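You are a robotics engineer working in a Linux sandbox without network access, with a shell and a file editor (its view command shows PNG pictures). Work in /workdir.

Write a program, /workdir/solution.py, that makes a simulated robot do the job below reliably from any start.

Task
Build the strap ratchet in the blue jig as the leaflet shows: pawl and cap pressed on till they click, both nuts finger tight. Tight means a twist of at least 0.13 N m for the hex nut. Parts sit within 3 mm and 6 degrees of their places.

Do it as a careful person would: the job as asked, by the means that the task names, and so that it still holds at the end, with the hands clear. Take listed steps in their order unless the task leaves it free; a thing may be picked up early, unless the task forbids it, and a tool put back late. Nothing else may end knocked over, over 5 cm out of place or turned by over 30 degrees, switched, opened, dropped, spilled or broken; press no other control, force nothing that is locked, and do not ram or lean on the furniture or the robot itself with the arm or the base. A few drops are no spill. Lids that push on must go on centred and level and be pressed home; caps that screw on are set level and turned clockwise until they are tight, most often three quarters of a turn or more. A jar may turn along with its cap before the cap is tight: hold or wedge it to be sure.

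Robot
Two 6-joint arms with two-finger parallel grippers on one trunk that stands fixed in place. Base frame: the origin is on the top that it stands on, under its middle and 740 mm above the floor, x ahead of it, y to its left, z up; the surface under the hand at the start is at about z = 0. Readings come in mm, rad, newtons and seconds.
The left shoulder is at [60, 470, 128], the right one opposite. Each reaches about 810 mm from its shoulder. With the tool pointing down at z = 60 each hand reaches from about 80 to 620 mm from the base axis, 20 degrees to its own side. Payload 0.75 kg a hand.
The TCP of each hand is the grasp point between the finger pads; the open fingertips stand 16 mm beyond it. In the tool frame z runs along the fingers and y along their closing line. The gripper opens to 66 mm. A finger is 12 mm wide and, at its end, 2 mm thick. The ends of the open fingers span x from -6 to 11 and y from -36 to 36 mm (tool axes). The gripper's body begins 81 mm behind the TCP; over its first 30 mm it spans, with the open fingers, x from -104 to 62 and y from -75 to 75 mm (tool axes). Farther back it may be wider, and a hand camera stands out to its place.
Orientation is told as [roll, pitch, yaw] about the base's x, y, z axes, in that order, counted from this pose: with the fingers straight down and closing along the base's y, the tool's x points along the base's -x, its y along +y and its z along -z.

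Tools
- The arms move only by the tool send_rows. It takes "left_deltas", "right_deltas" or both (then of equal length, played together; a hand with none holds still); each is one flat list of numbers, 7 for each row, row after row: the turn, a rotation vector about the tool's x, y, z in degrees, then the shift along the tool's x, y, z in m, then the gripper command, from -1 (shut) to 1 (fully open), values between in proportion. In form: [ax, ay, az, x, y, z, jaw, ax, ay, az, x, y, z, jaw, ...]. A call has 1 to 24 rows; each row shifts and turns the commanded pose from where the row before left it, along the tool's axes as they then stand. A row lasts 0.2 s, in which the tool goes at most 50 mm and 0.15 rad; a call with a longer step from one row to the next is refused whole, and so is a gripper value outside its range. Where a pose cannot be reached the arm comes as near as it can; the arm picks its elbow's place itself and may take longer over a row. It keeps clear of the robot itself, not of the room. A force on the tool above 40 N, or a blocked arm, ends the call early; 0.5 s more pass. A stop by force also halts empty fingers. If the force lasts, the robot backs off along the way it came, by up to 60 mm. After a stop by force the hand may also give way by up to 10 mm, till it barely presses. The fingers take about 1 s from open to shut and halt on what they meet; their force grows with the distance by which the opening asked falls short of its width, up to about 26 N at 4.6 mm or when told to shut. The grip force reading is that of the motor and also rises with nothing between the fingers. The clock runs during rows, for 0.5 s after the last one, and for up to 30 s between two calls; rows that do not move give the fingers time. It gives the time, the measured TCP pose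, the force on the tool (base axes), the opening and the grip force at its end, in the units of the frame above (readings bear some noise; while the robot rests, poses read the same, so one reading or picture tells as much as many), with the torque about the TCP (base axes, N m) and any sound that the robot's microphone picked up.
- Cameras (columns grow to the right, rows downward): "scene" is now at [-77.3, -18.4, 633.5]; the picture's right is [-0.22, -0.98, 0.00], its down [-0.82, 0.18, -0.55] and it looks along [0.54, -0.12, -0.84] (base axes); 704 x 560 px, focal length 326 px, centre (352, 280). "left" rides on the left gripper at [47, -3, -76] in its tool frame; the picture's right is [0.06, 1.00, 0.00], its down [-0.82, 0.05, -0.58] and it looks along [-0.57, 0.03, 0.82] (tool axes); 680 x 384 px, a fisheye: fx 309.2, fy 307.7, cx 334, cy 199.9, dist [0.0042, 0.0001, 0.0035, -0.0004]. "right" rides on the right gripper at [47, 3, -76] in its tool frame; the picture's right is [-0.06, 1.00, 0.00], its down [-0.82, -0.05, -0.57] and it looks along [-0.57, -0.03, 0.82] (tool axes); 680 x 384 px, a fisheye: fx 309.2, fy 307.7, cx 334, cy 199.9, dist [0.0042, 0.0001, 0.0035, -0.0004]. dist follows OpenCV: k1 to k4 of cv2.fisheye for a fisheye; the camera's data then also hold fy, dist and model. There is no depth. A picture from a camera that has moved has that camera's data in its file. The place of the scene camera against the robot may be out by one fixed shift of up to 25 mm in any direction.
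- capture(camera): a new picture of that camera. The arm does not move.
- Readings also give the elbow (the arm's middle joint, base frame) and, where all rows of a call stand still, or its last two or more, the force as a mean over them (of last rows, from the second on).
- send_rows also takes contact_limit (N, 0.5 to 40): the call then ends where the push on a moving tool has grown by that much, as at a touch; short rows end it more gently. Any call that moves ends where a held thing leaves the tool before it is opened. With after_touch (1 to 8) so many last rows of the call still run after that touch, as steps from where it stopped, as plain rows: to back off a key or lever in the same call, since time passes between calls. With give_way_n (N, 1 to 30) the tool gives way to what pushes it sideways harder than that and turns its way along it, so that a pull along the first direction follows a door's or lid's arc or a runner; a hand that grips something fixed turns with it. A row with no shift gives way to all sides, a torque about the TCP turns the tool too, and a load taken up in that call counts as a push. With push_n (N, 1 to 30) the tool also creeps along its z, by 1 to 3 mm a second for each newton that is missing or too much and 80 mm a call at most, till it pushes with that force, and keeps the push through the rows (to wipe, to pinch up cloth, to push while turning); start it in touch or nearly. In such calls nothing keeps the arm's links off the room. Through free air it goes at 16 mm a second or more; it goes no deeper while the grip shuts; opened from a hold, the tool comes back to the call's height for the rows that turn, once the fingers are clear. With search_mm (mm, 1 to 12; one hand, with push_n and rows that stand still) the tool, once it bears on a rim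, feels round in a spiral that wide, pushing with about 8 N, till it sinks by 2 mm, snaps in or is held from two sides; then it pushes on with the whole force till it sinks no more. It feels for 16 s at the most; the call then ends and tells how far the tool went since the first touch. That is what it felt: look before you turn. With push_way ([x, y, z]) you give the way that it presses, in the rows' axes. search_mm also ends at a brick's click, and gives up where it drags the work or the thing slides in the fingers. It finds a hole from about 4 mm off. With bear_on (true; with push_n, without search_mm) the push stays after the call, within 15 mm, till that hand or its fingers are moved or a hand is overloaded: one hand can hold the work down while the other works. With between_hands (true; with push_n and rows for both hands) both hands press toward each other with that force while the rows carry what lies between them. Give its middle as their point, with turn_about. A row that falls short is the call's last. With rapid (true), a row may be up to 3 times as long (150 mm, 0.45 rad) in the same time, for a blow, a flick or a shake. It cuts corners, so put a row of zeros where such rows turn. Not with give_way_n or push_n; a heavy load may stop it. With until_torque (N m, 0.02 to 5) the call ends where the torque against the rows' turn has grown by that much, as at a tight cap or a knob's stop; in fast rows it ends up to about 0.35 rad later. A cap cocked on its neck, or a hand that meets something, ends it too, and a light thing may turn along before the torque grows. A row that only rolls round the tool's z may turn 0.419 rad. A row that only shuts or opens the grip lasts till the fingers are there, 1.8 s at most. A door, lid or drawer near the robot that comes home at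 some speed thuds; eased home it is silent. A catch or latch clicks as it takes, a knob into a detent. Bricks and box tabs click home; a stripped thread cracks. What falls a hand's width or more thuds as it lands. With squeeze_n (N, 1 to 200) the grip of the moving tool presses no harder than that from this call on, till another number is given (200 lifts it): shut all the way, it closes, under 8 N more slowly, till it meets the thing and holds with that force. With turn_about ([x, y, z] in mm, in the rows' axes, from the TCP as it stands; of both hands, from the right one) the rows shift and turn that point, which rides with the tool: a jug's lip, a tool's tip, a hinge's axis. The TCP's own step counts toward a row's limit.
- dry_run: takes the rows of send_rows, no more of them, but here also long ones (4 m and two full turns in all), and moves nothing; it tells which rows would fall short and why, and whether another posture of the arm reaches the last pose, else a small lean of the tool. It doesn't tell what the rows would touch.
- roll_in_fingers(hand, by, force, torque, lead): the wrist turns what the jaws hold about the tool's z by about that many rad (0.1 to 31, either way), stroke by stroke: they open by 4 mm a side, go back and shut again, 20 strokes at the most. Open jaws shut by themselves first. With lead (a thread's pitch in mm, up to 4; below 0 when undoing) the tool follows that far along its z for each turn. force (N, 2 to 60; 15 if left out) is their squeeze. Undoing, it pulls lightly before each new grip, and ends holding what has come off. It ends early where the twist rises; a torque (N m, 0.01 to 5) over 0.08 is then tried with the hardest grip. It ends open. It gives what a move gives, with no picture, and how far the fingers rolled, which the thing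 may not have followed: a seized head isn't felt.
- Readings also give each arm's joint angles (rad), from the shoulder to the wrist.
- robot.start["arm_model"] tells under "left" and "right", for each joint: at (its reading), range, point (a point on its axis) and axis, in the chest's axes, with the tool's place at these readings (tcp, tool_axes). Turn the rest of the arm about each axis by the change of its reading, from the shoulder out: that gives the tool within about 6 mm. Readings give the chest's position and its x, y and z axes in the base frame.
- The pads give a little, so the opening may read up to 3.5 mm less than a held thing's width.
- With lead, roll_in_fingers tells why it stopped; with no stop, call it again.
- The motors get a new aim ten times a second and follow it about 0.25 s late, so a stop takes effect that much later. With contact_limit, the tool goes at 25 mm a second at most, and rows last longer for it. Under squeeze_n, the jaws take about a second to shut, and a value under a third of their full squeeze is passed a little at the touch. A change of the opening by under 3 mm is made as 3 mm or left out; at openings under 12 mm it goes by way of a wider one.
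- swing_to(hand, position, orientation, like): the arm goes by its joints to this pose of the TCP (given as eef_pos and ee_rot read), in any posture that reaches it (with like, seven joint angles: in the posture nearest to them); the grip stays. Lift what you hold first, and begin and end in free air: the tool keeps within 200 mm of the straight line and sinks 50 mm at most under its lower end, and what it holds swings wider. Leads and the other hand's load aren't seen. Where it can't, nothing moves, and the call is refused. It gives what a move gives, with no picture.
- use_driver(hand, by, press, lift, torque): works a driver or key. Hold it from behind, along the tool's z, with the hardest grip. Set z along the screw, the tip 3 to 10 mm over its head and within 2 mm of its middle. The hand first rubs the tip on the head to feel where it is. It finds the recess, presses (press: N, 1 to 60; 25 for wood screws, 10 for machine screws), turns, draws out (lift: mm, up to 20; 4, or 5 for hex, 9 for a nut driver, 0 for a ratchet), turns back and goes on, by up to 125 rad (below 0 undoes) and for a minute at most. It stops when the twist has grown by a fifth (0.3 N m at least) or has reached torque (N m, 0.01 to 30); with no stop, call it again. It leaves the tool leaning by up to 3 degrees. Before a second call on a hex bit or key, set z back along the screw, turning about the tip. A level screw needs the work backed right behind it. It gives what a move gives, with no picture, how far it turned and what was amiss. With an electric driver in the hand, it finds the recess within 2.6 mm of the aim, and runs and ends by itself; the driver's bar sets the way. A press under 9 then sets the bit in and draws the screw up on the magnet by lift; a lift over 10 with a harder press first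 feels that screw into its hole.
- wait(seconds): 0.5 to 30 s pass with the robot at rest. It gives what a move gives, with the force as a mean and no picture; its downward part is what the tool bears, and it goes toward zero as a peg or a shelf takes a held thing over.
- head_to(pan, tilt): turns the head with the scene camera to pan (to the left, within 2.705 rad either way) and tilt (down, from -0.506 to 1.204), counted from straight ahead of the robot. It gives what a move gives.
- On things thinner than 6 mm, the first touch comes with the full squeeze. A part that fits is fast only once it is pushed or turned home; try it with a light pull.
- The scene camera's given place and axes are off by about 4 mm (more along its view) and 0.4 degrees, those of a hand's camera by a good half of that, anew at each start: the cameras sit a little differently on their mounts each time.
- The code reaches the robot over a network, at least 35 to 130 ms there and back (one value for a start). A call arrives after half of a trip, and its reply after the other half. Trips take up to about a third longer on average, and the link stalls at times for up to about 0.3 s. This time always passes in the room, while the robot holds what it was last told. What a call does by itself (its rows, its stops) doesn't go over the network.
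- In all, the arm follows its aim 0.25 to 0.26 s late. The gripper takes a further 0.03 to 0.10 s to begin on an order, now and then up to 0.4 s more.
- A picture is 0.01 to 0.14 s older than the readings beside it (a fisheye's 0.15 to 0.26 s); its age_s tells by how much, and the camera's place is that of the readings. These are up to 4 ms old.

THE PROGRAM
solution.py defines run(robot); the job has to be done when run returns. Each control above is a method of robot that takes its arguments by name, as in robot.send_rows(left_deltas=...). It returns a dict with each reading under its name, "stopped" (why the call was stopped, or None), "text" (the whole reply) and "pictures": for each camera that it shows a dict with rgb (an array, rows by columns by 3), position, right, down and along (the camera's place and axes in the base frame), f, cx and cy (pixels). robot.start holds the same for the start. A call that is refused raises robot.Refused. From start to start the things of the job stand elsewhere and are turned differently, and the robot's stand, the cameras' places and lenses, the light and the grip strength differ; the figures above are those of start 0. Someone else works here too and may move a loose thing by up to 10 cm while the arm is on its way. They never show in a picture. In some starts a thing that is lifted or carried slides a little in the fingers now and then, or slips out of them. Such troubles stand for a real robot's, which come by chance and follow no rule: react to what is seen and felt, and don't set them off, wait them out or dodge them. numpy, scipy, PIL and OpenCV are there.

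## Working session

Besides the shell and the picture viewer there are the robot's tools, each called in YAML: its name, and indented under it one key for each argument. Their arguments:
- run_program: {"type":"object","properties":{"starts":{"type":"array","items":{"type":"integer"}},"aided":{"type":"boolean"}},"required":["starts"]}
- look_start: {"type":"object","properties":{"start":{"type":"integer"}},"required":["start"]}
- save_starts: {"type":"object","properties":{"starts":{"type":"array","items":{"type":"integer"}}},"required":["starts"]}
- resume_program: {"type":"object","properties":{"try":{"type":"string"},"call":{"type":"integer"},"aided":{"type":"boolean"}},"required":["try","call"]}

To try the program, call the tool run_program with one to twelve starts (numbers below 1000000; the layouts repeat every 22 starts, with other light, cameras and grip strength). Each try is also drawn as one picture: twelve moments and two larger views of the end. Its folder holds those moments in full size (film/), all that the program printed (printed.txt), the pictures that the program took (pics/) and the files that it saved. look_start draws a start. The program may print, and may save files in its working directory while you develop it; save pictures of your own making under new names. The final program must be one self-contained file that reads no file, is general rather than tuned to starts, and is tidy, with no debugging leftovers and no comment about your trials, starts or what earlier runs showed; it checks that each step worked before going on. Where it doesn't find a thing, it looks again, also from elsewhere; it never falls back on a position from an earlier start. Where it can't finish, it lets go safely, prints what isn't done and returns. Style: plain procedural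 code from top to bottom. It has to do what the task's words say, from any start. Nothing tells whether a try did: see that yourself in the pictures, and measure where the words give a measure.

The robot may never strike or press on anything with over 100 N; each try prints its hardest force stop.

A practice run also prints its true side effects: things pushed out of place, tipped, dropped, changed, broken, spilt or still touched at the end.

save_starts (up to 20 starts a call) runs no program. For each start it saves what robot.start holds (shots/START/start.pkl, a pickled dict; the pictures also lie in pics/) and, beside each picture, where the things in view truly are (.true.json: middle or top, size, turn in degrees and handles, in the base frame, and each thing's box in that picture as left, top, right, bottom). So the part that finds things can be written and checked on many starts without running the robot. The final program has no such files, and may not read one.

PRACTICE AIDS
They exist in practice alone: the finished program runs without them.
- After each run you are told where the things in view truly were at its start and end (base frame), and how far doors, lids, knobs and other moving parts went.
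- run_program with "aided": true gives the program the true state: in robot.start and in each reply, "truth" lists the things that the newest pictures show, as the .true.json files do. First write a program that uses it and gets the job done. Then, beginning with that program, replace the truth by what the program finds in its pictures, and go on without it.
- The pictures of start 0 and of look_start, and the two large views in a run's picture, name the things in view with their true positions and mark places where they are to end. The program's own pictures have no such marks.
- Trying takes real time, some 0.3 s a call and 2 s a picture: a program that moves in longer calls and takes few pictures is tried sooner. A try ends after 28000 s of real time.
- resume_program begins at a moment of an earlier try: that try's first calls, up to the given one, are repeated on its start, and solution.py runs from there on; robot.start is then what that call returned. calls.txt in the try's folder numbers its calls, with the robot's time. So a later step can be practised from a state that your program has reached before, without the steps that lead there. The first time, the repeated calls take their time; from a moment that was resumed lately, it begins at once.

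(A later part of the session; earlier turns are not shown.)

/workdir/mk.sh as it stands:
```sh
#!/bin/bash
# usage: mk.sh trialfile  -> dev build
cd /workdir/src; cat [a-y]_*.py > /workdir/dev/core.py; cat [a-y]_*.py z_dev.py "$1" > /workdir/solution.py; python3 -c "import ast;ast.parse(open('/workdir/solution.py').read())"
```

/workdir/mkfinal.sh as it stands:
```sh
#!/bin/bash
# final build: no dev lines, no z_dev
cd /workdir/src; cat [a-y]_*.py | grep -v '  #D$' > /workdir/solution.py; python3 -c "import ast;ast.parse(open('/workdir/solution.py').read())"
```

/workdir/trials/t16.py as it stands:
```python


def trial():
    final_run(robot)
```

run_program:
  starts: [75,76,81,84,86,87,88,89,90,91,92,93]

```text
start 75: the program ran to its end; ended at 1359 s after 782 calls; force stops 0; side effects: none; picture: runs/064_start75/film.png
truly, at the start (base frame, mm): slotted spool middle [539.0, -345.0, 49.0], turned -111.0 degrees; lower handle arm middle [422.0, 292.0, 67.0], turned -70.0 degrees; toothed wheel middle [350.0, -240.0, 23.0], turned -90.0 degrees; lower frame plate middle [353.0, 262.0, 59.0], turned -70.0 degrees; spacer sleeve middle [453.0, -141.0, 27.0], turned -99.0 degrees; handle grip middle [117.0, -341.0, 35.0], turned -94.0 degrees; upper frame plate middle [282.0, 237.0, 28.0], turned -70.0 degrees; toothed wheel middle [350.0, -340.0, 23.0], turned -90.0 degrees; upper handle arm middle [210.0, 216.0, 23.0], turned -70.0 degrees; locking pawl middle [231.0, -39.0, 7.0], turned -32.0 degrees; spool cap middle [226.0, -467.0, 7.0], turned -59.0 degrees; hex nut middle [114.0, -172.0, 6.0], turned 70.0 degrees; hex nut middle [179.0, 74.0, 6.0], turned -93.0 degrees; plate rest middle [319.0, 253.0, 11.0], turned -70.0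 degrees; ratchet parts board middle [350.0, -300.0, 14.0], turned -90.0 degrees; leaflet middle [627.0, -16.0, 133.0], turned -86.0 degrees
truly, at the end (base frame, mm): slotted spool middle [349.0, 0.0, 65.0], turned -89.0 degrees; lower handle arm middle [349.0, -56.0, 72.0], turned -90.0 degrees; toothed wheel middle [349.0, -1.0, 32.0], turned -90.0 degrees; lower frame plate middle [350.0, 46.0, 72.0], turned -91.0 degrees; spacer sleeve middle [352.0, 100.0, 65.0], turned -84.0 degrees; handle grip middle [349.0, -116.0, 65.0], turned -72.0 degrees; upper frame plate middle [351.0, 46.0, 99.0], turned -92.0 degrees; toothed wheel middle [349.0, -1.0, 98.0], turned -91.0 degrees; upper handle arm middle [349.0, -55.0, 102.0], turned -90.0 degrees; locking pawl middle [353.0, 43.0, 103.0], turned -90.0 degrees; spool cap middle [349.0, 0.0, 112.0], turned -148.0 degrees; hex nut middle [349.0, -116.0, 110.0], turned -58.0 degrees; hex nut middle [351.0, 99.0, 102.0], turned -89.0 degrees; ratchet parts board middle [350.0, -300.0, 14.0], turned -90.0 degrees; plate rest middle [319.0, 253.0, 11.0], turned -70.0 degrees
The ratchet is built.

start 76: the program ran to its end; ended at 1526 s after 802 calls; force stops 0; side effects: none; picture: runs/064_start76/film.png
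truly, at the start (base frame, mm): slotted spool middle [149.0, -45.0, 49.0], turned 53.0 degrees; lower handle arm middle [361.0, 281.0, 67.0], turned -76.0 degrees; toothed wheel middle [300.0, -290.0, 23.0], turned -90.0 degrees; lower frame plate middle [289.0, 258.0, 59.0], turned -76.0 degrees; spacer sleeve middle [122.0, -348.0, 27.0], turned 5.0 degrees; handle grip middle [367.0, -191.0, 14.0], turned 2.0 degrees; upper frame plate middle [217.0, 240.0, 28.0], turned -76.0 degrees; toothed wheel middle [300.0, -390.0, 23.0], turned -90.0 degrees; upper handle arm middle [142.0, 228.0, 23.0], turned -76.0 degrees; locking pawl middle [346.0, -517.0, 7.0], turned -118.0 degrees; spool cap middle [545.0, -395.0, 7.0], turned -24.0 degrees; hex nut middle [430.0, -81.0, 6.0], turned 160.0 degrees; hex nut middle [135.0, -136.0, 6.0], turned 29.0 degrees; plate rest middle [255.0, 252.0, 11.0], turned -76.0 degrees; ratchet parts board middle [300.0, -350.0, 14.0], turned -90.0 degrees; leaflet middle [591.0, -139.0, 133.0], turned -96.0 degrees
truly, at the end (base frame, mm): slotted spool middle [300.0, -50.0, 65.0], turned 90.0 degrees; lower handle arm middle [300.0, -105.0, 72.0], turned -90.0 degrees; lower frame plate middle [299.0, -3.0, 72.0], turned -90.0 degrees; spacer sleeve middle [300.0, 51.0, 65.0], turned 153.0 degrees; handle grip middle [300.0, -164.0, 65.0], turned -130.0 degrees; upper frame plate middle [300.0, -3.0, 99.0], turned -91.0 degrees; toothed wheel middle [299.0, -50.0, 98.0], turned 90.0 degrees; upper handle arm middle [300.0, -105.0, 102.0], turned -90.0 degrees; locking pawl middle [302.0, -6.0, 103.0], turned -90.0 degrees; spool cap middle [300.0, -50.0, 112.0], turned -90.0 degrees; hex nut middle [300.0, 50.0, 102.0],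 turned 138.0 degrees; hex nut middle [300.0, -165.0, 110.0], turned 2.0 degrees; ratchet parts board middle [300.0, -350.0, 14.0], turned -90.0 degrees; plate rest middle [255.0, 252.0, 11.0], turned -76.0 degrees
The ratchet is built.

start 81: the program ran to its end; ended at 1426 s after 833 calls; force stops 0; side effects: none; picture: runs/064_start81/film.png
truly, at the start (base frame, mm): slotted spool middle [60.0, -293.0, 49.0], turned -33.0 degrees; lower handle arm middle [366.0, 273.0, 67.0], turned -89.0 degrees; toothed wheel middle [292.0, -335.0, 23.0], turned -80.0 degrees; lower frame plate middle [292.0, 266.0, 59.0], turned -89.0 degrees; spacer sleeve middle [396.0, -33.0, 27.0], turned -131.0 degrees; handle grip middle [93.0, -137.0, 35.0], turned -28.0 degrees; upper frame plate middle [217.0, 265.0, 28.0], turned -89.0 degrees; toothed wheel middle [310.0, -433.0, 23.0], turned -80.0 degrees; upper handle arm middle [141.0, 269.0, 23.0], turned -89.0 degrees; locking pawl middle [413.0, -254.0, 5.0], turned -13.0 degrees; spool cap middle [131.0, -18.0, 7.0], turned 161.0 degrees; hex nut middle [271.0, -239.0, 6.0], turned 129.0 degrees; hex nut middle [22.0, -174.0, 6.0], turned -160.0 degrees; ratchet parts board middle [302.0, -394.0, 14.0], turned -80.0 degrees; leaflet middle [569.0, 45.0, 133.0], turned -89.0 degrees; plate rest middle [256.0, 269.0, 11.0], turned -89.0 degrees
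truly, at the end (base frame, mm): slotted spool middle [300.0, -50.0, 65.0], turned -88.0 degrees; lower handle arm middle [300.0, -105.0, 72.0], turned -90.0 degrees; toothed wheel middle [300.0, -50.0, 32.0], turned -90.0 degrees; lower frame plate middle [300.0, -2.0, 72.0], turned -91.0 degrees; spacer sleeve middle [301.0, 51.0, 65.0], turned -158.0 degrees; handle grip middle [300.0, -164.0, 65.0], turned -15.0 degrees; upper frame plate middle [300.0, -2.0, 99.0], turned -91.0 degrees; toothed wheel middle [299.0, -49.0, 98.0], turned -90.0 degrees; upper handle arm middle [300.0, -105.0, 102.0], turned -90.0 degrees; locking pawl middle [302.0, -5.0, 103.0], turned -90.0 degrees; spool cap middle [300.0, -50.0, 112.0], turned 149.0 degrees; hex nut middle [300.0, -165.0, 110.0], turned 77.0 degrees; hex nut middle [301.0, 51.0, 102.0], turned 139.0 degrees; ratchet parts board middle [302.0, -394.0, 14.0], turned -80.0 degrees; plate rest middle [256.0, 269.0, 11.0], turned -89.0 degrees
The ratchet is built.

start 84: the program ran to its end; ended at 1261 s after 696 calls; force stops 0; side effects: none; picture: runs/064_start84/film.png
truly, at the start (base frame, mm): slotted spool middle [248.0, -25.0, 49.0], turned 72.0 degrees; lower handle arm middle [348.0, 158.0, 67.0], turned -116.0 degrees; toothed wheel middle [332.0, -350.0, 23.0], turned -89.0 degrees; lower frame plate middle [278.0, 186.0, 59.0], turned -116.0 degrees; spacer sleeve middle [423.0, -418.0, 36.0], turned 48.0 degrees; handle grip middle [580.0, -516.0, 35.0], turned -19.0 degrees; upper frame plate middle [211.0, 219.0, 28.0], turned -116.0 degrees; toothed wheel middle [333.0, -450.0, 23.0], turned -89.0 degrees; upper handle arm middle [146.0, 257.0, 23.0], turned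 -116.0 degrees; locking pawl middle [472.0, -219.0, 7.0], turned 94.0 degrees; spool cap middle [222.0, -234.0, 7.0], turned -51.0 degrees; hex nut middle [502.0, -156.0, 6.0], turned 132.0 degrees; hex nut middle [207.0, -144.0, 6.0], turned 91.0 degrees; plate rest middle [248.0, 204.0, 11.0], turned -116.0 degrees; ratchet parts board middle [333.0, -410.0, 14.0], turned -89.0 degrees; leaflet middle [656.0, -145.0, 133.0], turned -93.0 degrees
truly, at the end (base frame, mm): slotted spool middle [350.0, -100.0, 65.0], turned 88.0 degrees; lower handle arm middle [350.0, -154.0, 72.0], turned -90.0 degrees; lower frame plate middle [350.0, -52.0, 72.0], turned -91.0 degrees; spacer sleeve middle [352.0, 1.0, 65.0], turned 124.0 degrees; handle grip middle [350.0, -214.0, 65.0], turned -11.0 degrees; upper frame plate middle [350.0, -52.0, 99.0], turned -90.0 degrees; toothed wheel middle [350.0, -99.0, 98.0], turned -90.0 degrees; upper handle arm middle [350.0, -154.0, 102.0], turned -90.0 degrees; locking pawl middle [352.0, -55.0, 103.0], turned -90.0 degrees; spool cap middle [350.0, -100.0, 112.0], turned -64.0 degrees; hex nut middle [351.0, 1.0, 102.0], turned 135.0 degrees; hex nut middle [349.0, -214.0, 110.0], turned 60.0 degrees; ratchet parts board middle [333.0, -410.0, 14.0], turned -89.0 degrees
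The ratchet is built.

start 86: the program ran to its end; ended at 1267 s after 721 calls; force stops 0; side effects: none; picture: runs/064_start86/film.png
truly, at the start (base frame, mm): slotted spool middle [70.0, -105.0, 49.0], turned -63.0 degrees; lower handle arm middle [457.0, 336.0, 67.0], turned -82.0 degrees; toothed wheel middle [365.0, -237.0, 23.0], turned -91.0 degrees; lower frame plate middle [384.0, 320.0, 59.0], turned -82.0 degrees; spacer sleeve middle [453.0, 92.0, 27.0], turned 158.0 degrees; handle grip middle [525.0, -154.0, 35.0], turned 67.0 degrees; upper frame plate middle [309.0, 310.0, 28.0], turned -82.0 degrees; toothed wheel middle [363.0, -337.0, 23.0], turned -91.0 degrees; upper handle arm middle [234.0, 305.0, 23.0], turned -82.0 degrees; locking pawl middle [469.0, -27.0, 7.0], turned 85.0 degrees; spool cap middle [231.0, -19.0, 7.0], turned -55.0 degrees; hex nut middle [417.0, -224.0, 15.0], turned 146.0 degrees; hex nut middle [589.0, -262.0, 6.0], turned 100.0 degrees; plate rest middle [349.0, 318.0, 11.0], turned -82.0 degrees; ratchet parts board middle [363.0, -297.0, 14.0], turned -91.0 degrees; leaflet middle [660.0, 83.0, 133.0], turned -91.0 degrees
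truly, at the end (base frame, mm): slotted spool middle [349.0, 0.0, 65.0], turned -89.0 degrees; lower handle arm middle [350.0, -56.0, 72.0], turned -90.0 degrees; lower frame plate middle [350.0, 47.0, 72.0], turned -91.0 degrees; spacer sleeve middle [352.0, 99.0, 65.0], turned 89.0 degrees; handle grip middle [349.0, -115.0, 65.0], turned 78.0 degrees; upper frame plate middle [350.0, 47.0, 99.0], turned -92.0 degrees; toothed wheel middle [349.0, -1.0, 98.0], turned -91.0 degrees; upper handle arm middle [350.0, -55.0, 102.0], turned -90.0 degrees; locking pawl middle [352.0, 44.0, 103.0], turned -92.0 degrees; spool cap middle [349.0, 0.0, 112.0], turned -27.0 degrees; hex nut middle [350.0, -116.0, 110.0], turned -179.0 degrees; hex nut middle [351.0, 99.0, 102.0], turned 149.0 degrees; plate rest middle [349.0, 318.0, 11.0], turned -82.0 degrees; ratchet parts board middle [363.0, -297.0, 14.0], turned -91.0 degrees
The ratchet is built.

start 87: the program ran to its end; ended at 1257 s after 722 calls; force stops 0; side effects: none; picture: runs/064_start87/film.png
truly, at the start (base frame, mm): slotted spool middle [268.0, -78.0, 49.0], turned 161.0 degrees; lower handle arm middle [443.0, 325.0, 67.0], turned -97.0 degrees; toothed wheel middle [350.0, -140.0, 23.0], turned -90.0 degrees; lower frame plate middle [368.0, 329.0, 59.0], turned -97.0 degrees; spacer sleeve middle [446.0, 56.0, 27.0], turned 88.0 degrees; handle grip middle [630.0, -300.0, 35.0], turned 53.0 degrees; upper frame plate middle [294.0, 338.0, 28.0], turned -97.0 degrees; toothed wheel middle [350.0, -240.0, 23.0], turned -90.0 degrees; upper handle arm middle [220.0, 353.0, 23.0], turned -97.0 degrees; locking pawl middle [187.0, -244.0, 7.0], turned -168.0 degrees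; spool cap middle [176.0, -361.0, 7.0], turned -48.0 degrees; hex nut middle [503.0, -1.0, 6.0], turned -146.0 degrees; hex nut middle [249.0, 25.0, 6.0], turned 57.0 degrees; ratchet parts board middle [350.0, -200.0, 14.0], turned -90.0 degrees; plate rest middle [334.0, 336.0, 11.0], turned -97.0 degrees; leaflet middle [650.0, 189.0, 133.0], turned -87.0 degrees
truly, at the end (base frame, mm): slotted spool middle [350.0, 99.0, 65.0], turned 91.0 degrees; lower handle arm middle [350.0, 45.0, 72.0], turned -89.0 degrees; toothed wheel middle [349.0, 99.0, 32.0], turned -90.0 degrees; lower frame plate middle [350.0, 146.0, 72.0], turned -91.0 degrees; spacer sleeve middle [352.0, 199.0, 65.0], turned 126.0 degrees; handle grip middle [351.0, -15.0, 65.0], turned 93.0 degrees; upper frame plate middle [351.0, 146.0, 99.0], turned -92.0 degrees; toothed wheel middle [349.0, 99.0, 98.0], turned -92.0 degrees; upper handle arm middle [350.0, 45.0, 102.0], turned -89.0 degrees; locking pawl middle [352.0, 143.0, 103.0], turned -93.0 degrees; spool cap middle [350.0, 99.0, 112.0], turned 139.0 degrees; hex nut middle [351.0, 199.0, 102.0], turned -150.0 degrees; hex nut middle [350.0, -15.0, 110.0], turned 15.0 degrees; plate rest middle [334.0, 336.0, 11.0], turned -97.0 degrees
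The ratchet is built.

start 88: the program ran to its end; ended at 1354 s after 770 calls; force stops 0; side effects: none; picture: runs/064_start88/film.png
truly, at the start (base frame, mm): slotted spool middle [380.0, -170.0, 49.0], turned -60.0 degrees; lower handle arm middle [314.0, 179.0, 67.0], turned -99.0 degrees; toothed wheel middle [273.0, -335.0, 23.0], turned -77.0 degrees; lower frame plate middle [239.0, 185.0, 59.0], turned -99.0 degrees; spacer sleeve middle [12.0, -147.0, 27.0], turned -35.0 degrees; handle grip middle [441.0, -263.0, 14.0], turned 101.0 degrees; upper frame plate middle [165.0, 196.0, 28.0], turned -99.0 degrees; toothed wheel middle [296.0, -432.0, 23.0], turned -77.0 degrees; upper handle arm middle [92.0, 213.0, 23.0], turned -99.0 degrees; locking pawl middle [130.0, -181.0, 7.0], turned 145.0 degrees; spool cap middle [291.0, -500.0, 16.0], turned 32.0 degrees; hex nut middle [343.0, -43.0, 6.0], turned 50.0 degrees; hex nut middle [340.0, -87.0, 6.0], turned -139.0 degrees; leaflet middle [519.0, -18.0, 133.0], turned -88.0 degrees; plate rest middle [205.0, 193.0, 11.0], turned -99.0 degrees; ratchet parts board middle [287.0, -393.0, 14.0], turned -77.0 degrees
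truly, at the end (base frame, mm): slotted spool middle [250.0, -100.0, 65.0], turned -91.0 degrees; lower handle arm middle [250.0, -154.0, 72.0], turned -90.0 degrees; lower frame plate middle [250.0, -53.0, 72.0], turned -91.0 degrees; spacer sleeve middle [251.0, 1.0, 65.0], turned -48.0 degrees; handle grip middle [251.0, -213.0, 65.0], turned 27.0 degrees; upper frame plate middle [250.0, -53.0, 99.0], turned -92.0 degrees; toothed wheel middle [249.0, -100.0, 98.0], turned -89.0 degrees; upper handle arm middle [250.0, -154.0, 102.0], turned -90.0 degrees; locking pawl middle [251.0, -55.0, 103.0], turned -94.0 degrees; spool cap middle [250.0, -100.0, 112.0], turned -9.0 degrees; hex nut middle [251.0, 0.0, 102.0], turned 90.0 degrees; hex nut middle [251.0, -214.0, 110.0], turned -105.0 degrees; ratchet parts board middle [287.0, -393.0, 14.0], turned -77.0 degrees
The ratchet is built.

start 89: the program ran to its end; ended at 1120 s after 651 calls; force stops 0; side effects: none; picture: runs/064_start89/film.png
truly, at the start (base frame, mm): slotted spool middle [71.0, -81.0, 49.0], turned -75.0 degrees; lower handle arm middle [430.0, 396.0, 67.0], turned -84.0 degrees; toothed wheel middle [306.0, -171.0, 23.0], turned -86.0 degrees; lower frame plate middle [356.0, 383.0, 59.0], turned -84.0 degrees; spacer sleeve middle [454.0, -74.0, 27.0], turned -115.0 degrees; handle grip middle [403.0, -188.0, 44.0], turned 158.0 degrees; upper frame plate middle [281.0, 375.0, 28.0], turned -84.0 degrees; toothed wheel middle [314.0, -271.0, 23.0], turned -86.0 degrees; upper handle arm middle [206.0, 372.0, 23.0], turned -84.0 degrees; locking pawl middle [189.0, -58.0, 7.0], turned 169.0 degrees; spool cap middle [477.0, -151.0, 7.0], turned -82.0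 degrees; hex nut middle [196.0, 20.0, 6.0], turned -33.0 degrees; hex nut middle [174.0, 109.0, 6.0], turned -67.0 degrees; ratchet parts board middle [311.0, -231.0, 14.0], turned -86.0 degrees; plate rest middle [321.0, 382.0, 11.0], turned -84.0 degrees
truly, at the end (base frame, mm): slotted spool middle [300.0, 100.0, 65.0], turned -90.0 degrees; lower handle arm middle [300.0, 44.0, 72.0], turned -90.0 degrees; toothed wheel middle [300.0, 99.0, 32.0], turned -90.0 degrees; lower frame plate middle [300.0, 147.0, 72.0], turned -91.0 degrees; spacer sleeve middle [301.0, 200.0, 65.0], turned -111.0 degrees; handle grip middle [300.0, -15.0, 65.0], turned 150.0 degrees; upper frame plate middle [300.0, 146.0, 99.0], turned -91.0 degrees; toothed wheel middle [299.0, 100.0, 98.0], turned -89.0 degrees; upper handle arm middle [300.0, 45.0, 102.0], turned -89.0 degrees; locking pawl middle [302.0, 144.0, 103.0], turned -92.0 degrees; spool cap middle [300.0, 100.0, 112.0], turned -58.0 degrees; hex nut middle [300.0, -16.0, 110.0], turned -165.0 degrees; hex nut middle [301.0, 199.0, 102.0], turned -29.0 degrees; plate rest middle [321.0, 382.0, 11.0], turned -84.0 degrees; ratchet parts board middle [311.0, -231.0, 14.0], turned -86.0 degrees
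The ratchet is built.

start 90: the program ran to its end; ended at 1119 s after 671 calls; force stops 0; side effects: none; picture: runs/064_start90/film.png
truly, at the start (base frame, mm): slotted spool middle [531.0, -182.0, 49.0], turned -80.0 degrees; lower handle arm middle [467.0, 323.0, 67.0], turned -98.0 degrees; toothed wheel middle [334.0, -175.0, 23.0], turned -89.0 degrees; lower frame plate middle [392.0, 327.0, 59.0], turned -98.0 degrees; spacer sleeve middle [271.0, 34.0, 27.0], turned -17.0 degrees; handle grip middle [498.0, -108.0, 35.0], turned -63.0 degrees; upper frame plate middle [318.0, 337.0, 28.0], turned -98.0 degrees; toothed wheel middle [335.0, -275.0, 23.0], turned -89.0 degrees; upper handle arm middle [244.0, 353.0, 23.0], turned -98.0 degrees; locking pawl middle [447.0, -86.0, 7.0], turned -97.0 degrees; spool cap middle [383.0, -419.0, 7.0], turned -157.0 degrees; hex nut middle [195.0, -24.0, 6.0], turned -135.0 degrees; hex nut middle [513.0, -270.0, 6.0], turned -78.0 degrees; ratchet parts board middle [335.0, -235.0, 14.0], turned -89.0 degrees; plate rest middle [358.0, 335.0, 11.0], turned -98.0 degrees; leaflet middle [645.0, 117.0, 133.0], turned -93.0 degrees
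truly, at the end (base frame, mm): slotted spool middle [349.0, 50.0, 65.0], turned -86.0 degrees; lower handle arm middle [349.0, -5.0, 72.0], turned -90.0 degrees; toothed wheel middle [349.0, 50.0, 32.0], turned -89.0 degrees; lower frame plate middle [350.0, 96.0, 72.0], turned -91.0 degrees; spacer sleeve middle [352.0, 149.0, 65.0], turned -87.0 degrees; handle grip middle [349.0, -65.0, 65.0], turned -30.0 degrees; upper frame plate middle [350.0, 97.0, 99.0], turned -91.0 degrees; toothed wheel middle [349.0, 49.0, 98.0], turned -89.0 degrees; upper handle arm middle [349.0, -5.0, 102.0], turned -90.0 degrees; locking pawl middle [351.0, 94.0, 103.0], turned -94.0 degrees; spool cap middle [349.0, 50.0, 112.0], turned -118.0 degrees; hex nut middle [349.0, -65.0, 110.0], turned -165.0 degrees; hex nut middle [351.0, 149.0, 102.0], turned -30.0 degrees; plate rest middle [358.0, 335.0, 11.0], turned -98.0 degrees; ratchet parts board middle [335.0, -235.0, 14.0], turned -89.0 degrees
The ratchet is built.

start 91: the program ran to its end; ended at 2679 s after 1336 calls; force stops 0; side effects: none; picture: runs/064_start91/film.png
truly, at the start (base frame, mm): slotted spool middle [130.0, 1.0, 49.0], turned -146.0 degrees; lower handle arm middle [425.0, 333.0, 67.0], turned -104.0 degrees; toothed wheel middle [370.0, -101.0, 23.0], turned -79.0 degrees; lower frame plate middle [351.0, 345.0, 59.0], turned -104.0 degrees; spacer sleeve middle [411.0, 1.0, 27.0], turned -45.0 degrees; handle grip middle [136.0, -180.0, 35.0], turned -111.0 degrees; upper frame plate middle [278.0, 363.0, 28.0], turned -104.0 degrees; toothed wheel middle [389.0, -199.0, 23.0], turned -79.0 degrees; upper handle arm middle [206.0, 387.0, 23.0], turned -104.0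 degrees; locking pawl middle [230.0, 101.0, 7.0], turned 165.0 degrees; spool cap middle [195.0, -39.0, 7.0], turned -63.0 degrees; hex nut middle [486.0, 100.0, 6.0], turned 62.0 degrees; hex nut middle [295.0, -395.0, 6.0], turned 9.0 degrees; ratchet parts board middle [381.0, -160.0, 14.0], turned -79.0 degrees; plate rest middle [317.0, 357.0, 11.0], turned -104.0 degrees; leaflet middle [663.0, 12.0, 133.0], turned -90.0 degrees
truly, at the end (base frame, mm): slotted spool middle [350.0, 100.0, 65.0], turned -89.0 degrees; lower handle arm middle [350.0, 45.0, 72.0], turned -90.0 degrees; toothed wheel middle [349.0, 100.0, 98.0], turned -90.0 degrees; lower frame plate middle [350.0, 147.0, 72.0], turned -91.0 degrees; spacer sleeve middle [352.0, 201.0, 65.0], turned 24.0 degrees; handle grip middle [350.0, -15.0, 65.0], turned -125.0 degrees; upper frame plate middle [350.0, 147.0, 99.0], turned -91.0 degrees; toothed wheel middle [350.0, 100.0, 32.0], turned -89.0 degrees; upper handle arm middle [350.0, 45.0, 102.0], turned -89.0 degrees; locking pawl middle [352.0, 145.0, 103.0], turned -91.0 degrees; spool cap middle [350.0, 100.0, 112.0], turned -31.0 degrees; hex nut middle [351.0, 200.0, 102.0], turned -29.0 degrees; hex nut middle [350.0, -15.0, 110.0], turned 16.0 degrees; plate rest middle [317.0, 357.0, 11.0], turned -104.0 degrees
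The ratchet is built.

start 92: the program ran to its end; ended at 1223 s after 705 calls; force stops 0; side effects: none; picture: runs/064_start92/film.png
truly, at the start (base frame, mm): slotted spool middle [197.0, -390.0, 49.0], turned -5.0 degrees; lower handle arm middle [422.0, 349.0, 67.0], turned -70.0 degrees; toothed wheel middle [363.0, -265.0, 23.0], turned -87.0 degrees; lower frame plate middle [353.0, 319.0, 59.0], turned -70.0 degrees; spacer sleeve middle [274.0, -396.0, 36.0], turned 8.0 degrees; handle grip middle [167.0, -294.0, 35.0], turned 88.0 degrees; upper frame plate middle [282.0, 294.0, 28.0], turned -70.0 degrees; toothed wheel middle [368.0, -364.0, 23.0], turned -87.0 degrees; upper handle arm middle [210.0, 273.0, 23.0], turned -70.0 degrees; locking pawl middle [201.0, -129.0, 7.0], turned 24.0 degrees; spool cap middle [492.0, -112.0, 7.0], turned 101.0 degrees; hex nut middle [338.0, -499.0, 6.0], turned -34.0 degrees; hex nut middle [225.0, -11.0, 6.0], turned -80.0 degrees; ratchet parts board middle [366.0, -324.0, 14.0], turned -87.0 degrees; plate rest middle [319.0, 310.0, 11.0], turned -70.0 degrees; leaflet middle [642.0, 75.0, 133.0], turned -86.0 degrees
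truly, at the end (base frame, mm): slotted spool middle [350.0, -1.0, 65.0], turned -90.0 degrees; lower handle arm middle [350.0, -55.0, 72.0], turned -89.0 degrees; lower frame plate middle [350.0, 46.0, 72.0], turned -91.0 degrees; spacer sleeve middle [351.0, 99.0, 65.0], turned 142.0 degrees; handle grip middle [352.0, -115.0, 65.0], turned 113.0 degrees; upper frame plate middle [350.0, 46.0, 99.0], turned -91.0 degrees; toothed wheel middle [349.0, -1.0, 98.0], turned -91.0 degrees; upper handle arm middle [351.0, -55.0, 103.0], turned -89.0 degrees; locking pawl middle [352.0, 43.0, 103.0], turned -89.0 degrees; spool cap middle [349.0, -1.0, 112.0], turned 110.0 degrees; hex nut middle [351.0, 99.0, 102.0], turned 30.0 degrees; hex nut middle [351.0, -115.0, 111.0], turned -58.0 degrees; ratchet parts board middle [366.0, -324.0, 14.0], turned -87.0 degrees; plate rest middle [319.0, 310.0, 11.0], turned -70.0 degrees
The ratchet is built.

start 93: the program ran to its end; ended at 1229 s after 699 calls; force stops 0; side effects: none; picture: runs/064_start93/film.png
truly, at the start (base frame, mm): slotted spool middle [167.0, 63.0, 49.0], turned -83.0 degrees; lower handle arm middle [436.0, 432.0, 67.0], turned -67.0 degrees; toothed wheel middle [356.0, -157.0, 23.0], turned -88.0 degrees; lower frame plate middle [369.0, 398.0, 59.0], turned -67.0 degrees; spacer sleeve middle [258.0, 95.0, 27.0], turned -77.0 degrees; handle grip middle [484.0, -65.0, 35.0], turned -43.0 degrees; upper frame plate middle [300.0, 368.0, 28.0], turned -67.0 degrees; toothed wheel middle [360.0, -257.0, 23.0], turned -88.0 degrees; upper handle arm middle [229.0, 343.0, 23.0], turned -67.0 degrees; locking pawl middle [100.0, -131.0, 7.0], turned -166.0 degrees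; spool cap middle [454.0, 1.0, 7.0], turned 107.0 degrees; hex nut middle [243.0, 46.0, 6.0], turned 62.0 degrees; hex nut middle [609.0, -213.0, 6.0], turned -1.0 degrees; ratchet parts board middle [358.0, -217.0, 14.0], turned -88.0 degrees; plate rest middle [336.0, 387.0, 11.0], turned -67.0 degrees; leaflet middle [652.0, 38.0, 133.0], turned -92.0 degrees
truly, at the end (base frame, mm): slotted spool middle [350.0, 100.0, 65.0], turned -94.0 degrees; lower handle arm middle [350.0, 45.0, 72.0], turned -90.0 degrees; toothed wheel middle [349.0, 100.0, 32.0], turned -90.0 degrees; lower frame plate middle [350.0, 146.0, 72.0], turned -91.0 degrees; spacer sleeve middle [351.0, 200.0, 65.0], turned -46.0 degrees; handle grip middle [350.0, -15.0, 65.0], turned -28.0 degrees; upper frame plate middle [350.0, 147.0, 99.0], turned -91.0 degrees; toothed wheel middle [349.0, 100.0, 98.0], turned -91.0 degrees; upper handle arm middle [349.0, 45.0, 102.0], turned -90.0 degrees; locking pawl middle [352.0, 144.0, 103.0], turned -91.0 degrees; spool cap middle [350.0, 100.0, 112.0], turned 155.0 degrees; hex nut middle [350.0, -15.0, 110.0], turned 15.0 degrees; hex nut middle [350.0, 199.0, 102.0], turned 152.0 degrees; plate rest middle [336.0, 387.0, 11.0], turned -67.0 degrees; ratchet parts board middle [359.0, -217.0, 14.0], turned -88.0 degrees
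The ratchet is built.
```

```bash
cd /workdir; cmp solution.py final_064.py && echo same; ls runs | tail -14; ls runs/064_start91 runs/064_start91/film; head -c 1200 runs/064_start91/calls.txt; echo; grep -ci 'thud\|left the tool' runs/064_start*/calls.txt
```

```text
same
063_start85
063_start86
064_start75
064_start76
064_start81
064_start84
064_start86
064_start87
064_start88
064_start89
064_start90
064_start91
064_start92
064_start93
runs/064_start91:
calls.txt
film
film.png
pics
printed.txt
solution.py

runs/064_start91/film:
00_0s.png
01_51s.png
02_116s.png
03_202s.png
04_333s.png
05_563s.png
06_954s.png
07_1181s.png
08_1458s.png
09_1798s.png
10_2214s.png
11_2679s.png
1 0.8 s swing_to
2 1.6 s swing_to
3 6.0 s send_rows
4 11.4 s send_rows
5 12.2 s send_rows
6 13.3 s head_to
7 13.5 s capture
8 20.2 s send_rows
9 20.4 s capture
10 26.5 s send_rows
11 26.7 s capture
12 31.5 s send_rows
13 31.7 s capture
14 36.4 s send_rows
15 36.6 s capture
16 40.3 s send_rows
17 40.5 s capture
18 44.4 s send_rows
19 44.6 s capture
20 50.7 s send_rows
21 56.1 s send_rows
22 57.7 s send_rows
23 58.0 s capture
24 63.6 s send_rows
25 63.8 s capture
26 68.7 s send_rows
27 68.9 s capture
28 74.1 s send_rows
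29 74.3 s capture
30 78.9 s send_rows
31 79.1 s capture
32 83.6 s send_rows
33 83.8 s capture
34 85.9 s dry_run
35 86.0 s dry_run
36 86.0 s dry_run
37 86.1 s dry_run
38 86.2 s dry_run
39 86.2 s dry_run
40 86.4 s dry_run
41 86.5 s dry_run
42 86.5 s dry_run
43 86.6 s dry_run
44 86.7 s dry_run
45 86.8 s dry_run
46 87.3 s dry_run
47 87.3 s dry_run
48 87.4 s dry_run
49 87.5 s dry_run
50 87.6 s dry_run
51 88.0 s dry_run
52 88.0 s dry_run
53 88.1 s dry_run
54 88.1 s dry_run
55 88.2 s dry_run
56 88.3 s dry_run
57 88.4 s dry_run
58 88.5 s dry_run
59 88.5 s dry_run
60 88.6 s dry_run
61 88.7 s dry_run
62 88.8 s dry_run
63 89.2 s dry_run
64 89.3 s dry_run
65 89.4 s dry_run
66 89.
runs/064_start75/calls.txt:0
runs/064_start76/calls.txt:0
runs/064_start81/calls.txt:0
runs/064_start84/calls.txt:0
runs/064_start86/calls.txt:0
runs/064_start87/calls.txt:0
runs/064_start88/calls.txt:0
runs/064_start89/calls.txt:0
runs/064_start90/calls.txt:0
runs/064_start91/calls.txt:0
runs/064_start92/calls.txt:0
runs/064_start93/calls.txt:0
```

View /workdir/runs/064_start91/film.png

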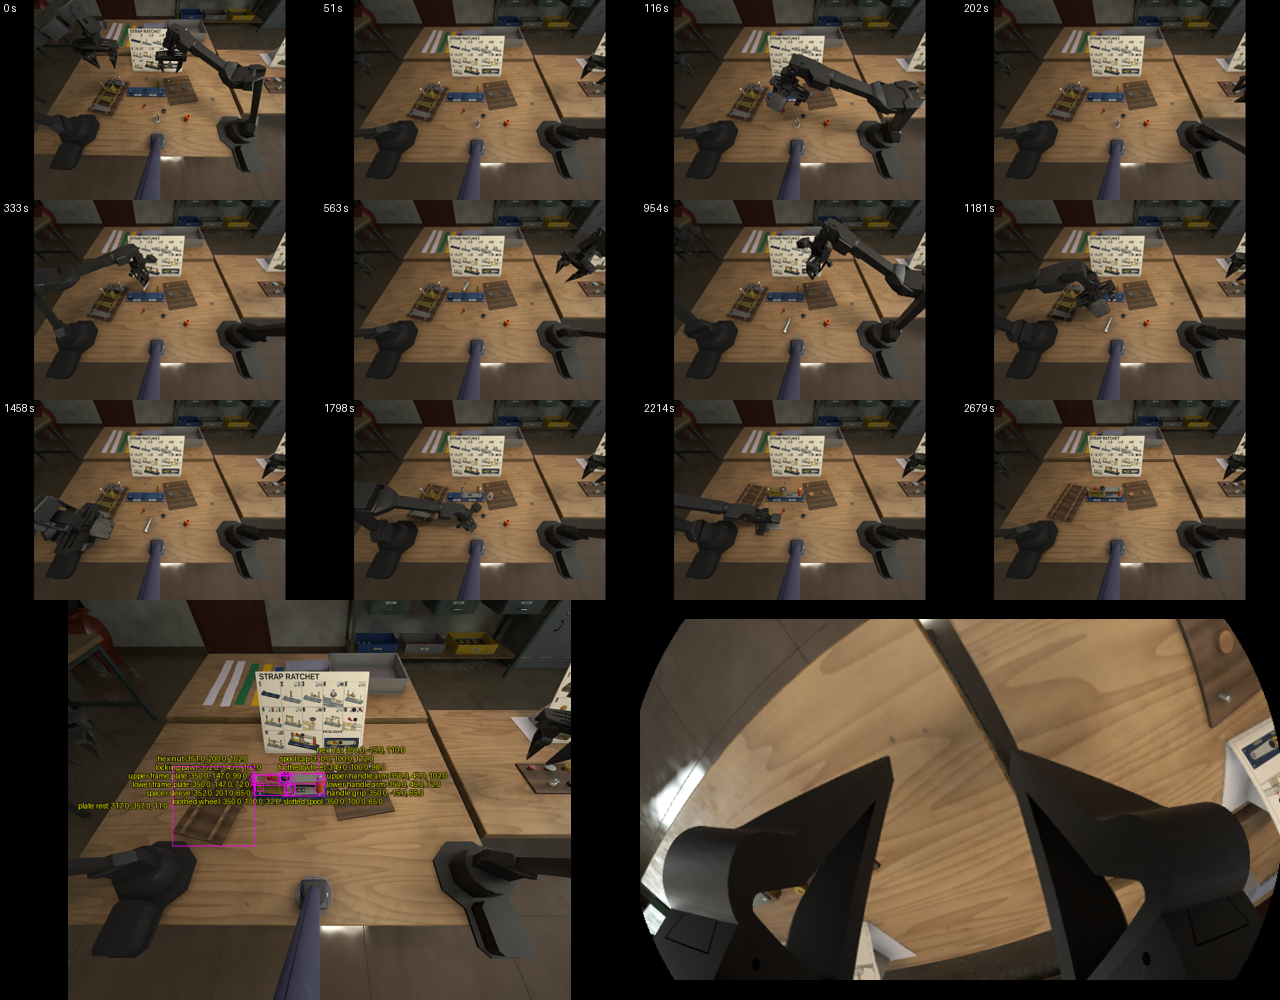

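```bash
cd /workdir; ./mk.sh /workdir/trials/t16.py; ls runs/064_start93/pics | wc -l; ls runs/064_start93/pics | tail -3
```

```text
280
734_left.png
739_left.json
739_left.png
```

run_program:
  starts: [90,93]
  aided: true

```text
start 90: the program ran to its end; ended at 1237 s after 727 calls; force stops 0; side effects: none; picture: runs/065_start90/film.png
truly, at the start (base frame, mm): slotted spool middle [531.0, -182.0, 49.0], turned -80.0 degrees; lower handle arm middle [467.0, 323.0, 67.0], turned -98.0 degrees; toothed wheel middle [334.0, -175.0, 23.0], turned -89.0 degrees; lower frame plate middle [392.0, 327.0, 59.0], turned -98.0 degrees; spacer sleeve middle [271.0, 34.0, 27.0], turned -17.0 degrees; handle grip middle [498.0, -108.0, 35.0], turned -63.0 degrees; upper frame plate middle [318.0, 337.0, 28.0], turned -98.0 degrees; toothed wheel middle [335.0, -275.0, 23.0], turned -89.0 degrees; upper handle arm middle [244.0, 353.0, 23.0], turned -98.0 degrees; locking pawl middle [447.0, -86.0, 7.0], turned -97.0 degrees; spool cap middle [383.0, -419.0, 7.0], turned -157.0 degrees; hex nut middle [195.0, -24.0, 6.0], turned -135.0 degrees; hex nut middle [513.0, -270.0, 6.0], turned -78.0 degrees; ratchet parts board middle [335.0, -235.0, 14.0], turned -89.0 degrees; plate rest middle [358.0, 335.0, 11.0], turned -98.0 degrees; leaflet middle [645.0, 117.0, 133.0], turned -93.0 degrees
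truly, at the end (base frame, mm): slotted spool middle [349.0, 50.0, 65.0], turned -93.0 degrees; lower handle arm middle [350.0, -5.0, 72.0], turned -90.0 degrees; toothed wheel middle [350.0, 50.0, 32.0], turned -89.0 degrees; lower frame plate middle [350.0, 97.0, 72.0], turned -91.0 degrees; spacer sleeve middle [351.0, 150.0, 65.0], turned -82.0 degrees; handle grip middle [350.0, -64.0, 65.0], turned -41.0 degrees; upper frame plate middle [350.0, 97.0, 99.0], turned -92.0 degrees; toothed wheel middle [349.0, 50.0, 98.0], turned -91.0 degrees; upper handle arm middle [350.0, -5.0, 102.0], turned -89.0 degrees; locking pawl middle [352.0, 94.0, 103.0], turned -91.0 degrees; spool cap middle [349.0, 50.0, 112.0], turned -112.0 degrees; hex nut middle [351.0, -65.0, 110.0], turned -166.0 degrees; hex nut middle [351.0, 150.0, 102.0], turned -30.0 degrees; plate rest middle [358.0, 335.0, 11.0], turned -98.0 degrees; ratchet parts board middle [335.0, -235.0, 14.0], turned -89.0 degrees
iction 0.08 [0.   0.31 0.42] w 18.4
[721 1224s] checkpoint built13
The ratchet is built.
[727 1237s] end wall 1777 cpu 96 rss 209

start 93: the program ran to its end; ended at 1198 s after 692 calls; force stops 0; side effects: none; picture: runs/065_start93/film.png
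truly, at the start (base frame, mm): slotted spool middle [167.0, 63.0, 49.0], turned -83.0 degrees; lower handle arm middle [436.0, 432.0, 67.0], turned -67.0 degrees; toothed wheel middle [356.0, -157.0, 23.0], turned -88.0 degrees; lower frame plate middle [369.0, 398.0, 59.0], turned -67.0 degrees; spacer sleeve middle [258.0, 95.0, 27.0], turned -77.0 degrees; handle grip middle [484.0, -65.0, 35.0], turned -43.0 degrees; upper frame plate middle [300.0, 368.0, 28.0], turned -67.0 degrees; toothed wheel middle [360.0, -257.0, 23.0], turned -88.0 degrees; upper handle arm middle [229.0, 343.0, 23.0], turned -67.0 degrees; locking pawl middle [100.0, -131.0, 7.0], turned -166.0 degrees; spool cap middle [454.0, 1.0, 7.0], turned 107.0 degrees; hex nut middle [243.0, 46.0, 6.0], turned 62.0 degrees; hex nut middle [609.0, -213.0, 6.0], turned -1.0 degrees; ratchet parts board middle [358.0, -217.0, 14.0], turned -88.0 degrees; plate rest middle [336.0, 387.0, 11.0], turned -67.0 degrees; leaflet middle [652.0, 38.0, 133.0], turned -92.0 degrees
truly, at the end (base frame, mm): slotted spool middle [349.0, 100.0, 65.0], turned -87.0 degrees; lower handle arm middle [349.0, 45.0, 72.0], turned -91.0 degrees; toothed wheel middle [350.0, 100.0, 32.0], turned -91.0 degrees; lower frame plate middle [350.0, 146.0, 72.0], turned -91.0 degrees; spacer sleeve middle [352.0, 199.0, 65.0], turned -57.0 degrees; handle grip middle [349.0, -15.0, 65.0], turned -35.0 degrees; upper frame plate middle [350.0, 147.0, 99.0], turned -92.0 degrees; toothed wheel middle [349.0, 100.0, 98.0], turned -91.0 degrees; upper handle arm middle [349.0, 45.0, 102.0], turned -90.0 degrees; locking pawl middle [353.0, 144.0, 103.0], turned -89.0 degrees; spool cap middle [349.0, 100.0, 112.0],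 turned 159.0 degrees; hex nut middle [349.0, -15.0, 110.0], turned 18.0 degrees; hex nut middle [351.0, 199.0, 102.0], turned 150.0 degrees; plate rest middle [336.0, 387.0, 11.0], turned -67.0 degrees; ratchet parts board middle [359.0, -217.0, 14.0], turned -88.0 degrees
ction 0.01 [0.   0.41 0.47] w 18.3
[686 1185s] checkpoint built13
The ratchet is built.
[692 1198s] end wall 1647 cpu 101 rss 209
```

```bash
cd /workdir; for s in 90 93; do echo "== $s"; grep -n -A60 'checkpoint built9' runs/065_start$s/log.txt | grep -v 'down\|sink\|lead' | cut -c1-170 | head -34; done; grep -h 'spool turn' runs/060_start*/log.txt | cut -c1-120 | head -40
```

```text
== 90
319:[402 670s] checkpoint built9
320-[404 674s]   jig found 0.84 [ 0.34  0.3   0.34  0.    0.   -0.1 ]
321-[404 674s] spool turn -0.4 found 0.83 [-0.06  0.21 -0.39 -0.01 -0.   -0.43] [-91.0]
322-[404 674s] ===== cap stops 0 right from [ 373. -424.    6.] tilt 0 lean 20 turn 15 to [344.  46. 107.] [ 1.07  0.81  0.85 -0.01  1.14  0.04]
323-[408 685s] seen cap found 0.98 tilt 0 [-1.79 -0.5   2.36 -0.   -0.   -3.31]
329-[414 694s] closed 29.8 short -0.4
330-[416 696s]   held found 0.96 [ 0.64 -0.09  0.1   0.14 -0.05 -0.09] w 29.8 rounds 0
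331-[416 696s] checkpoint held9
332-[419 703s]   held found 0.91 [-0.02 -0.01 -0.04 -0.25 -0.11  0.35] w 29.8 rounds 0
333-[421 706s]   held found 0.91 [ 0.   -0.03 -0.03  0.06  0.3  -0.14] w 29.8 rounds 0
334-[421 706s]   jig found 0.80 [-0.33  0.92 -0.73  0.    0.    0.09]
335-[421 706s]   mate found 0.95 [ 0.01  0.17  0.04 -0.01 -0.    0.02]
345-[432 722s]    wiggle [-1.06  0.12  2.71 -0.35  1.93 -0.07] pull [-0.8  1.2  4.1]
347-   SOUND 434 heard snap
349-[435 724s]   held found 0.87 [-0.02  0.02 -0.17 -0.01 -0.    0.01] w 29.8 rounds 0
350-[435 724s]   jig found 0.78 [ 0.35  0.44  0.18  0.    0.   -0.09]
351-[435 724s]   mate found 1.00 [ 0.09  0.23 -0.   -0.    0.   -0.  ]
352-[435 724s] put 0 [ 0.26  0.21  0.86 -0.4   1.79  0.07] pull [-1.4  1.   0.5]
353-[440 730s]   jig found 0.84 [0.25 0.29 0.51 0.   0.   0.01]
354-[440 730s] built cap [0.94 0.96 1.   0.96] [  0.45  -0.35   0.85  -0.1   -0.39 -20.45]
355-[440 730s]    paint 0.8956884561891516
356-[440 730s] checkpoint built10
357-[442 730s] ===== pawl stops 1 right from [440. -92.   9.] tilt 0 lean 10 turn 180 to [135.  38.   0.] [ 1.47  0.8   1.19 -0.16  1.06  1.02]
358-[444 736s] seen pawl found 0.93 tilt 0 [-0.73 -0.05  0.16 -0.    0.   -0.81]
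362-[448 743s] closed 16.8 short -2.5
363-[450 745s]   held found 0.91 [ 0.38 -0.17  0.51  0.4  -0.53 -0.34] w 16.8 rounds 0
364-[453 752s]   held found 0.92 [ 0.01  0.04  0.08  0.26  0.51 -0.02] w 16.8 rounds 0
369-[464 763s] ===== pawl stops 0 left from [125.  35.   8.] tilt 0 lean -0 turn 135 to [349. 101.  97.] [-0.9   0.61  1.17  0.    1.36 -1.7 ]
370-[469 779s] seen pawl found 0.92 tilt 0 [-0.28  0.92 -0.17  0.   -0.    0.39]
373-[472 784s] closed 16.8 short -0.0
374-[474 786s]   held found 0.92 [ 0.28  0.17 -0.05  0.18 -0.47 -1.03] w 16.8 rounds 0
375-[474 786s] checkpoint held10
376-[476 792s]   held found 0.84 [ 0.11  0.02 -0.23 -0.02 -0.55 -0.07] w 16.8 rounds 0
377-[478 794s]   held found 0.85 [ 0.05 -0.01  0.03  0.16 -0.19  0.03] w 16.8 rounds 0
== 93
320:[413 693s] checkpoint built9
321-[415 698s]   jig found 0.86 [ 0.54 -0.08  0.75  0.    0.    0.17]
322-[415 698s] spool turn 2.4 found 0.76 [-0.14  0.05 -1.13 -0.   -0.01  2.37] [-88.0]
325-[419 704s]   turned 21.2 [ 0.64  0.14  2.02 -0.11  0.18  1.59]
326-[423 709s]   jig found 0.86 [ 0.31 -0.02  0.86  0.    0.    0.17]
327-[423 709s] spool turn 0.9 found 0.89 [-0.13 -0.04 -0.8   0.   -0.01  0.93] [-89.0]
328-[423 709s] ===== cap stops 0 left from [455.   2.   6.] tilt 0 lean 30 turn -90 to [350. 100. 104.] [-0.94  0.31  1.67  0.13  0.64 -0.25]
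329-[425 714s] seen cap found 0.98 tilt 0 [-2.76 -0.22 -0.48  0.    0.   -0.44]
338-[435 728s] closed 29.7 short -2.1
339-[437 730s]   held found 0.85 [ 0.19 -0.06  0.25  0.08  0.1  -0.28] w 29.7 rounds 0
340-[437 730s] checkpoint held9
341-[439 735s]   held found 0.89 [-0.01  0.02  0.03 -0.15 -0.16  0.31] w 29.7 rounds 0
342-[441 738s]   held found 0.96 [-0.04 -0.    0.15  0.11  0.24 -0.39] w 29.7 rounds 0
343-[441 738s]   jig found 0.77 [0.86 0.05 0.64 0.   0.   0.12]
344-[441 738s]   mate found 0.88 [-0.19 -0.36 -0.18  0.   -0.03  0.11]
353-[450 748s]   held found 0.91 [ 0.11 -0.01 -0.19 -0.13 -0.12  0.2 ] w 29.7 rounds 0
354-[450 748s]   jig found 0.73 [ 0.58 -0.3   1.21  0.    0.    0.36]
355-[450 748s]   mate found 0.90 [-0.45 -0.04 -0.    0.   -0.01 -0.14]
356-[450 748s] put 0 [ 0.12 -0.3   1.58  1.89 -0.28 -0.37] pull [ 1.7 -1.7  6.5]
357-[455 754s]   jig found 0.77 [1.3  0.37 0.32 0.   0.   0.06]
358-[455 754s] built cap [0.95 0.95 0.93 0.93] [-0.35 -0.76  2.13  0.14 -0.16 -1.85]
359-[455 754s]    paint 0.894297635605007
362-[459 762s]   push 12 [ 2.36 -3.04  2.34] [-1.4  2.3 14.1] 
363-   SOUND 460 heard snap
364-[460 764s]   push 19 [ 3.07 -3.8   1.52] [-0.2  3.9 22.5] snap
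365-[464 769s]   jig found 0.76 [ 1.   -0.12  0.21  0.    0.    0.13]
366-[464 769s] built cap [0.96 0.93 0.95 0.95] [ 0.17 -0.3   1.24  0.13 -0.06 -2.13]
367-[464 769s]    paint 0.8817802503477051
368-[464 769s] checkpoint built10
369-[465 769s] ===== pawl stops 0 left from [ 101. -132.    6.] tilt 0 lean 20 turn -165 to [354. 155.  95.] [-0.73  0.3   1.68 -0.24  0.88 -2.45]
370-[468 776s] seen pawl found 0.95 tilt 0 [ 2.03 -2.6   0.7   0.    0.   -0.49]
373-[471 782s] closed 15.8 short -3.0
374-[473 784s]   held found 0.85 [ 0.43 -0.21  0.26 -2.18 -1.74  7.77] w 15.8 rounds 1
375-[473 784s] checkpoint held10
[433 833s] spool turn 2.1 found 0.87 [-0.15 -0.27 -0.49  0.01 -0.01  2.11] []
[442 845s] spool turn -0.1 found 0.91 [-0.02 -0.07 -0.78 -0.   -0.   -0.07] []
[416 724s] spool turn 1.2 found 0.66 [-0.1  -0.37 -1.28  0.01  0.    1.2 ] []
[394 629s] spool turn 2.0 found 0.77 [-0.04  0.14 -0.38 -0.01 -0.    1.99] []
[402 640s] spool turn 0.6 found 0.80 [-0.11  0.11 -0.3  -0.01 -0.01  0.62] []
[471 874s] spool turn 0.0 found 0.88 [-0.34 -0.38 -0.66  0.01 -0.02  0.  ] []
[384 678s] spool turn 2.2 found 0.80 [-0.    0.2  -0.31 -0.01 -0.    2.19] []
[392 689s] spool turn 0.1 found 0.83 [ 0.11 -0.07 -0.36  0.    0.    0.08] []
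[486 747s] spool turn -0.5 found 0.83 [-0.05 -0.12 -0.37  0.   -0.   -0.49] []
[462 854s] spool turn 0.1 found 0.79 [ 0.22  0.07 -0.68 -0.    0.01  0.13] []
[403 670s] spool turn 0.1 found 0.72 [ 0.06  0.02 -0.61 -0.01  0.01  0.13] []
[423 742s] spool turn 1.9 found 0.78 [ 0.12 -0.17 -0.77  0.01  0.    1.87] []
[431 753s] spool turn 0.1 found 0.79 [ 0.06 -0.46 -0.9   0.02  0.01  0.06] []
[440 710s] spool turn -0.9 found 0.80 [ 0.   -0.1  -0.3   0.    0.   -0.94] []
[486 898s] spool turn 0.2 found 0.84 [-0.41 -0.   -0.34 -0.   -0.03  0.22] []
```

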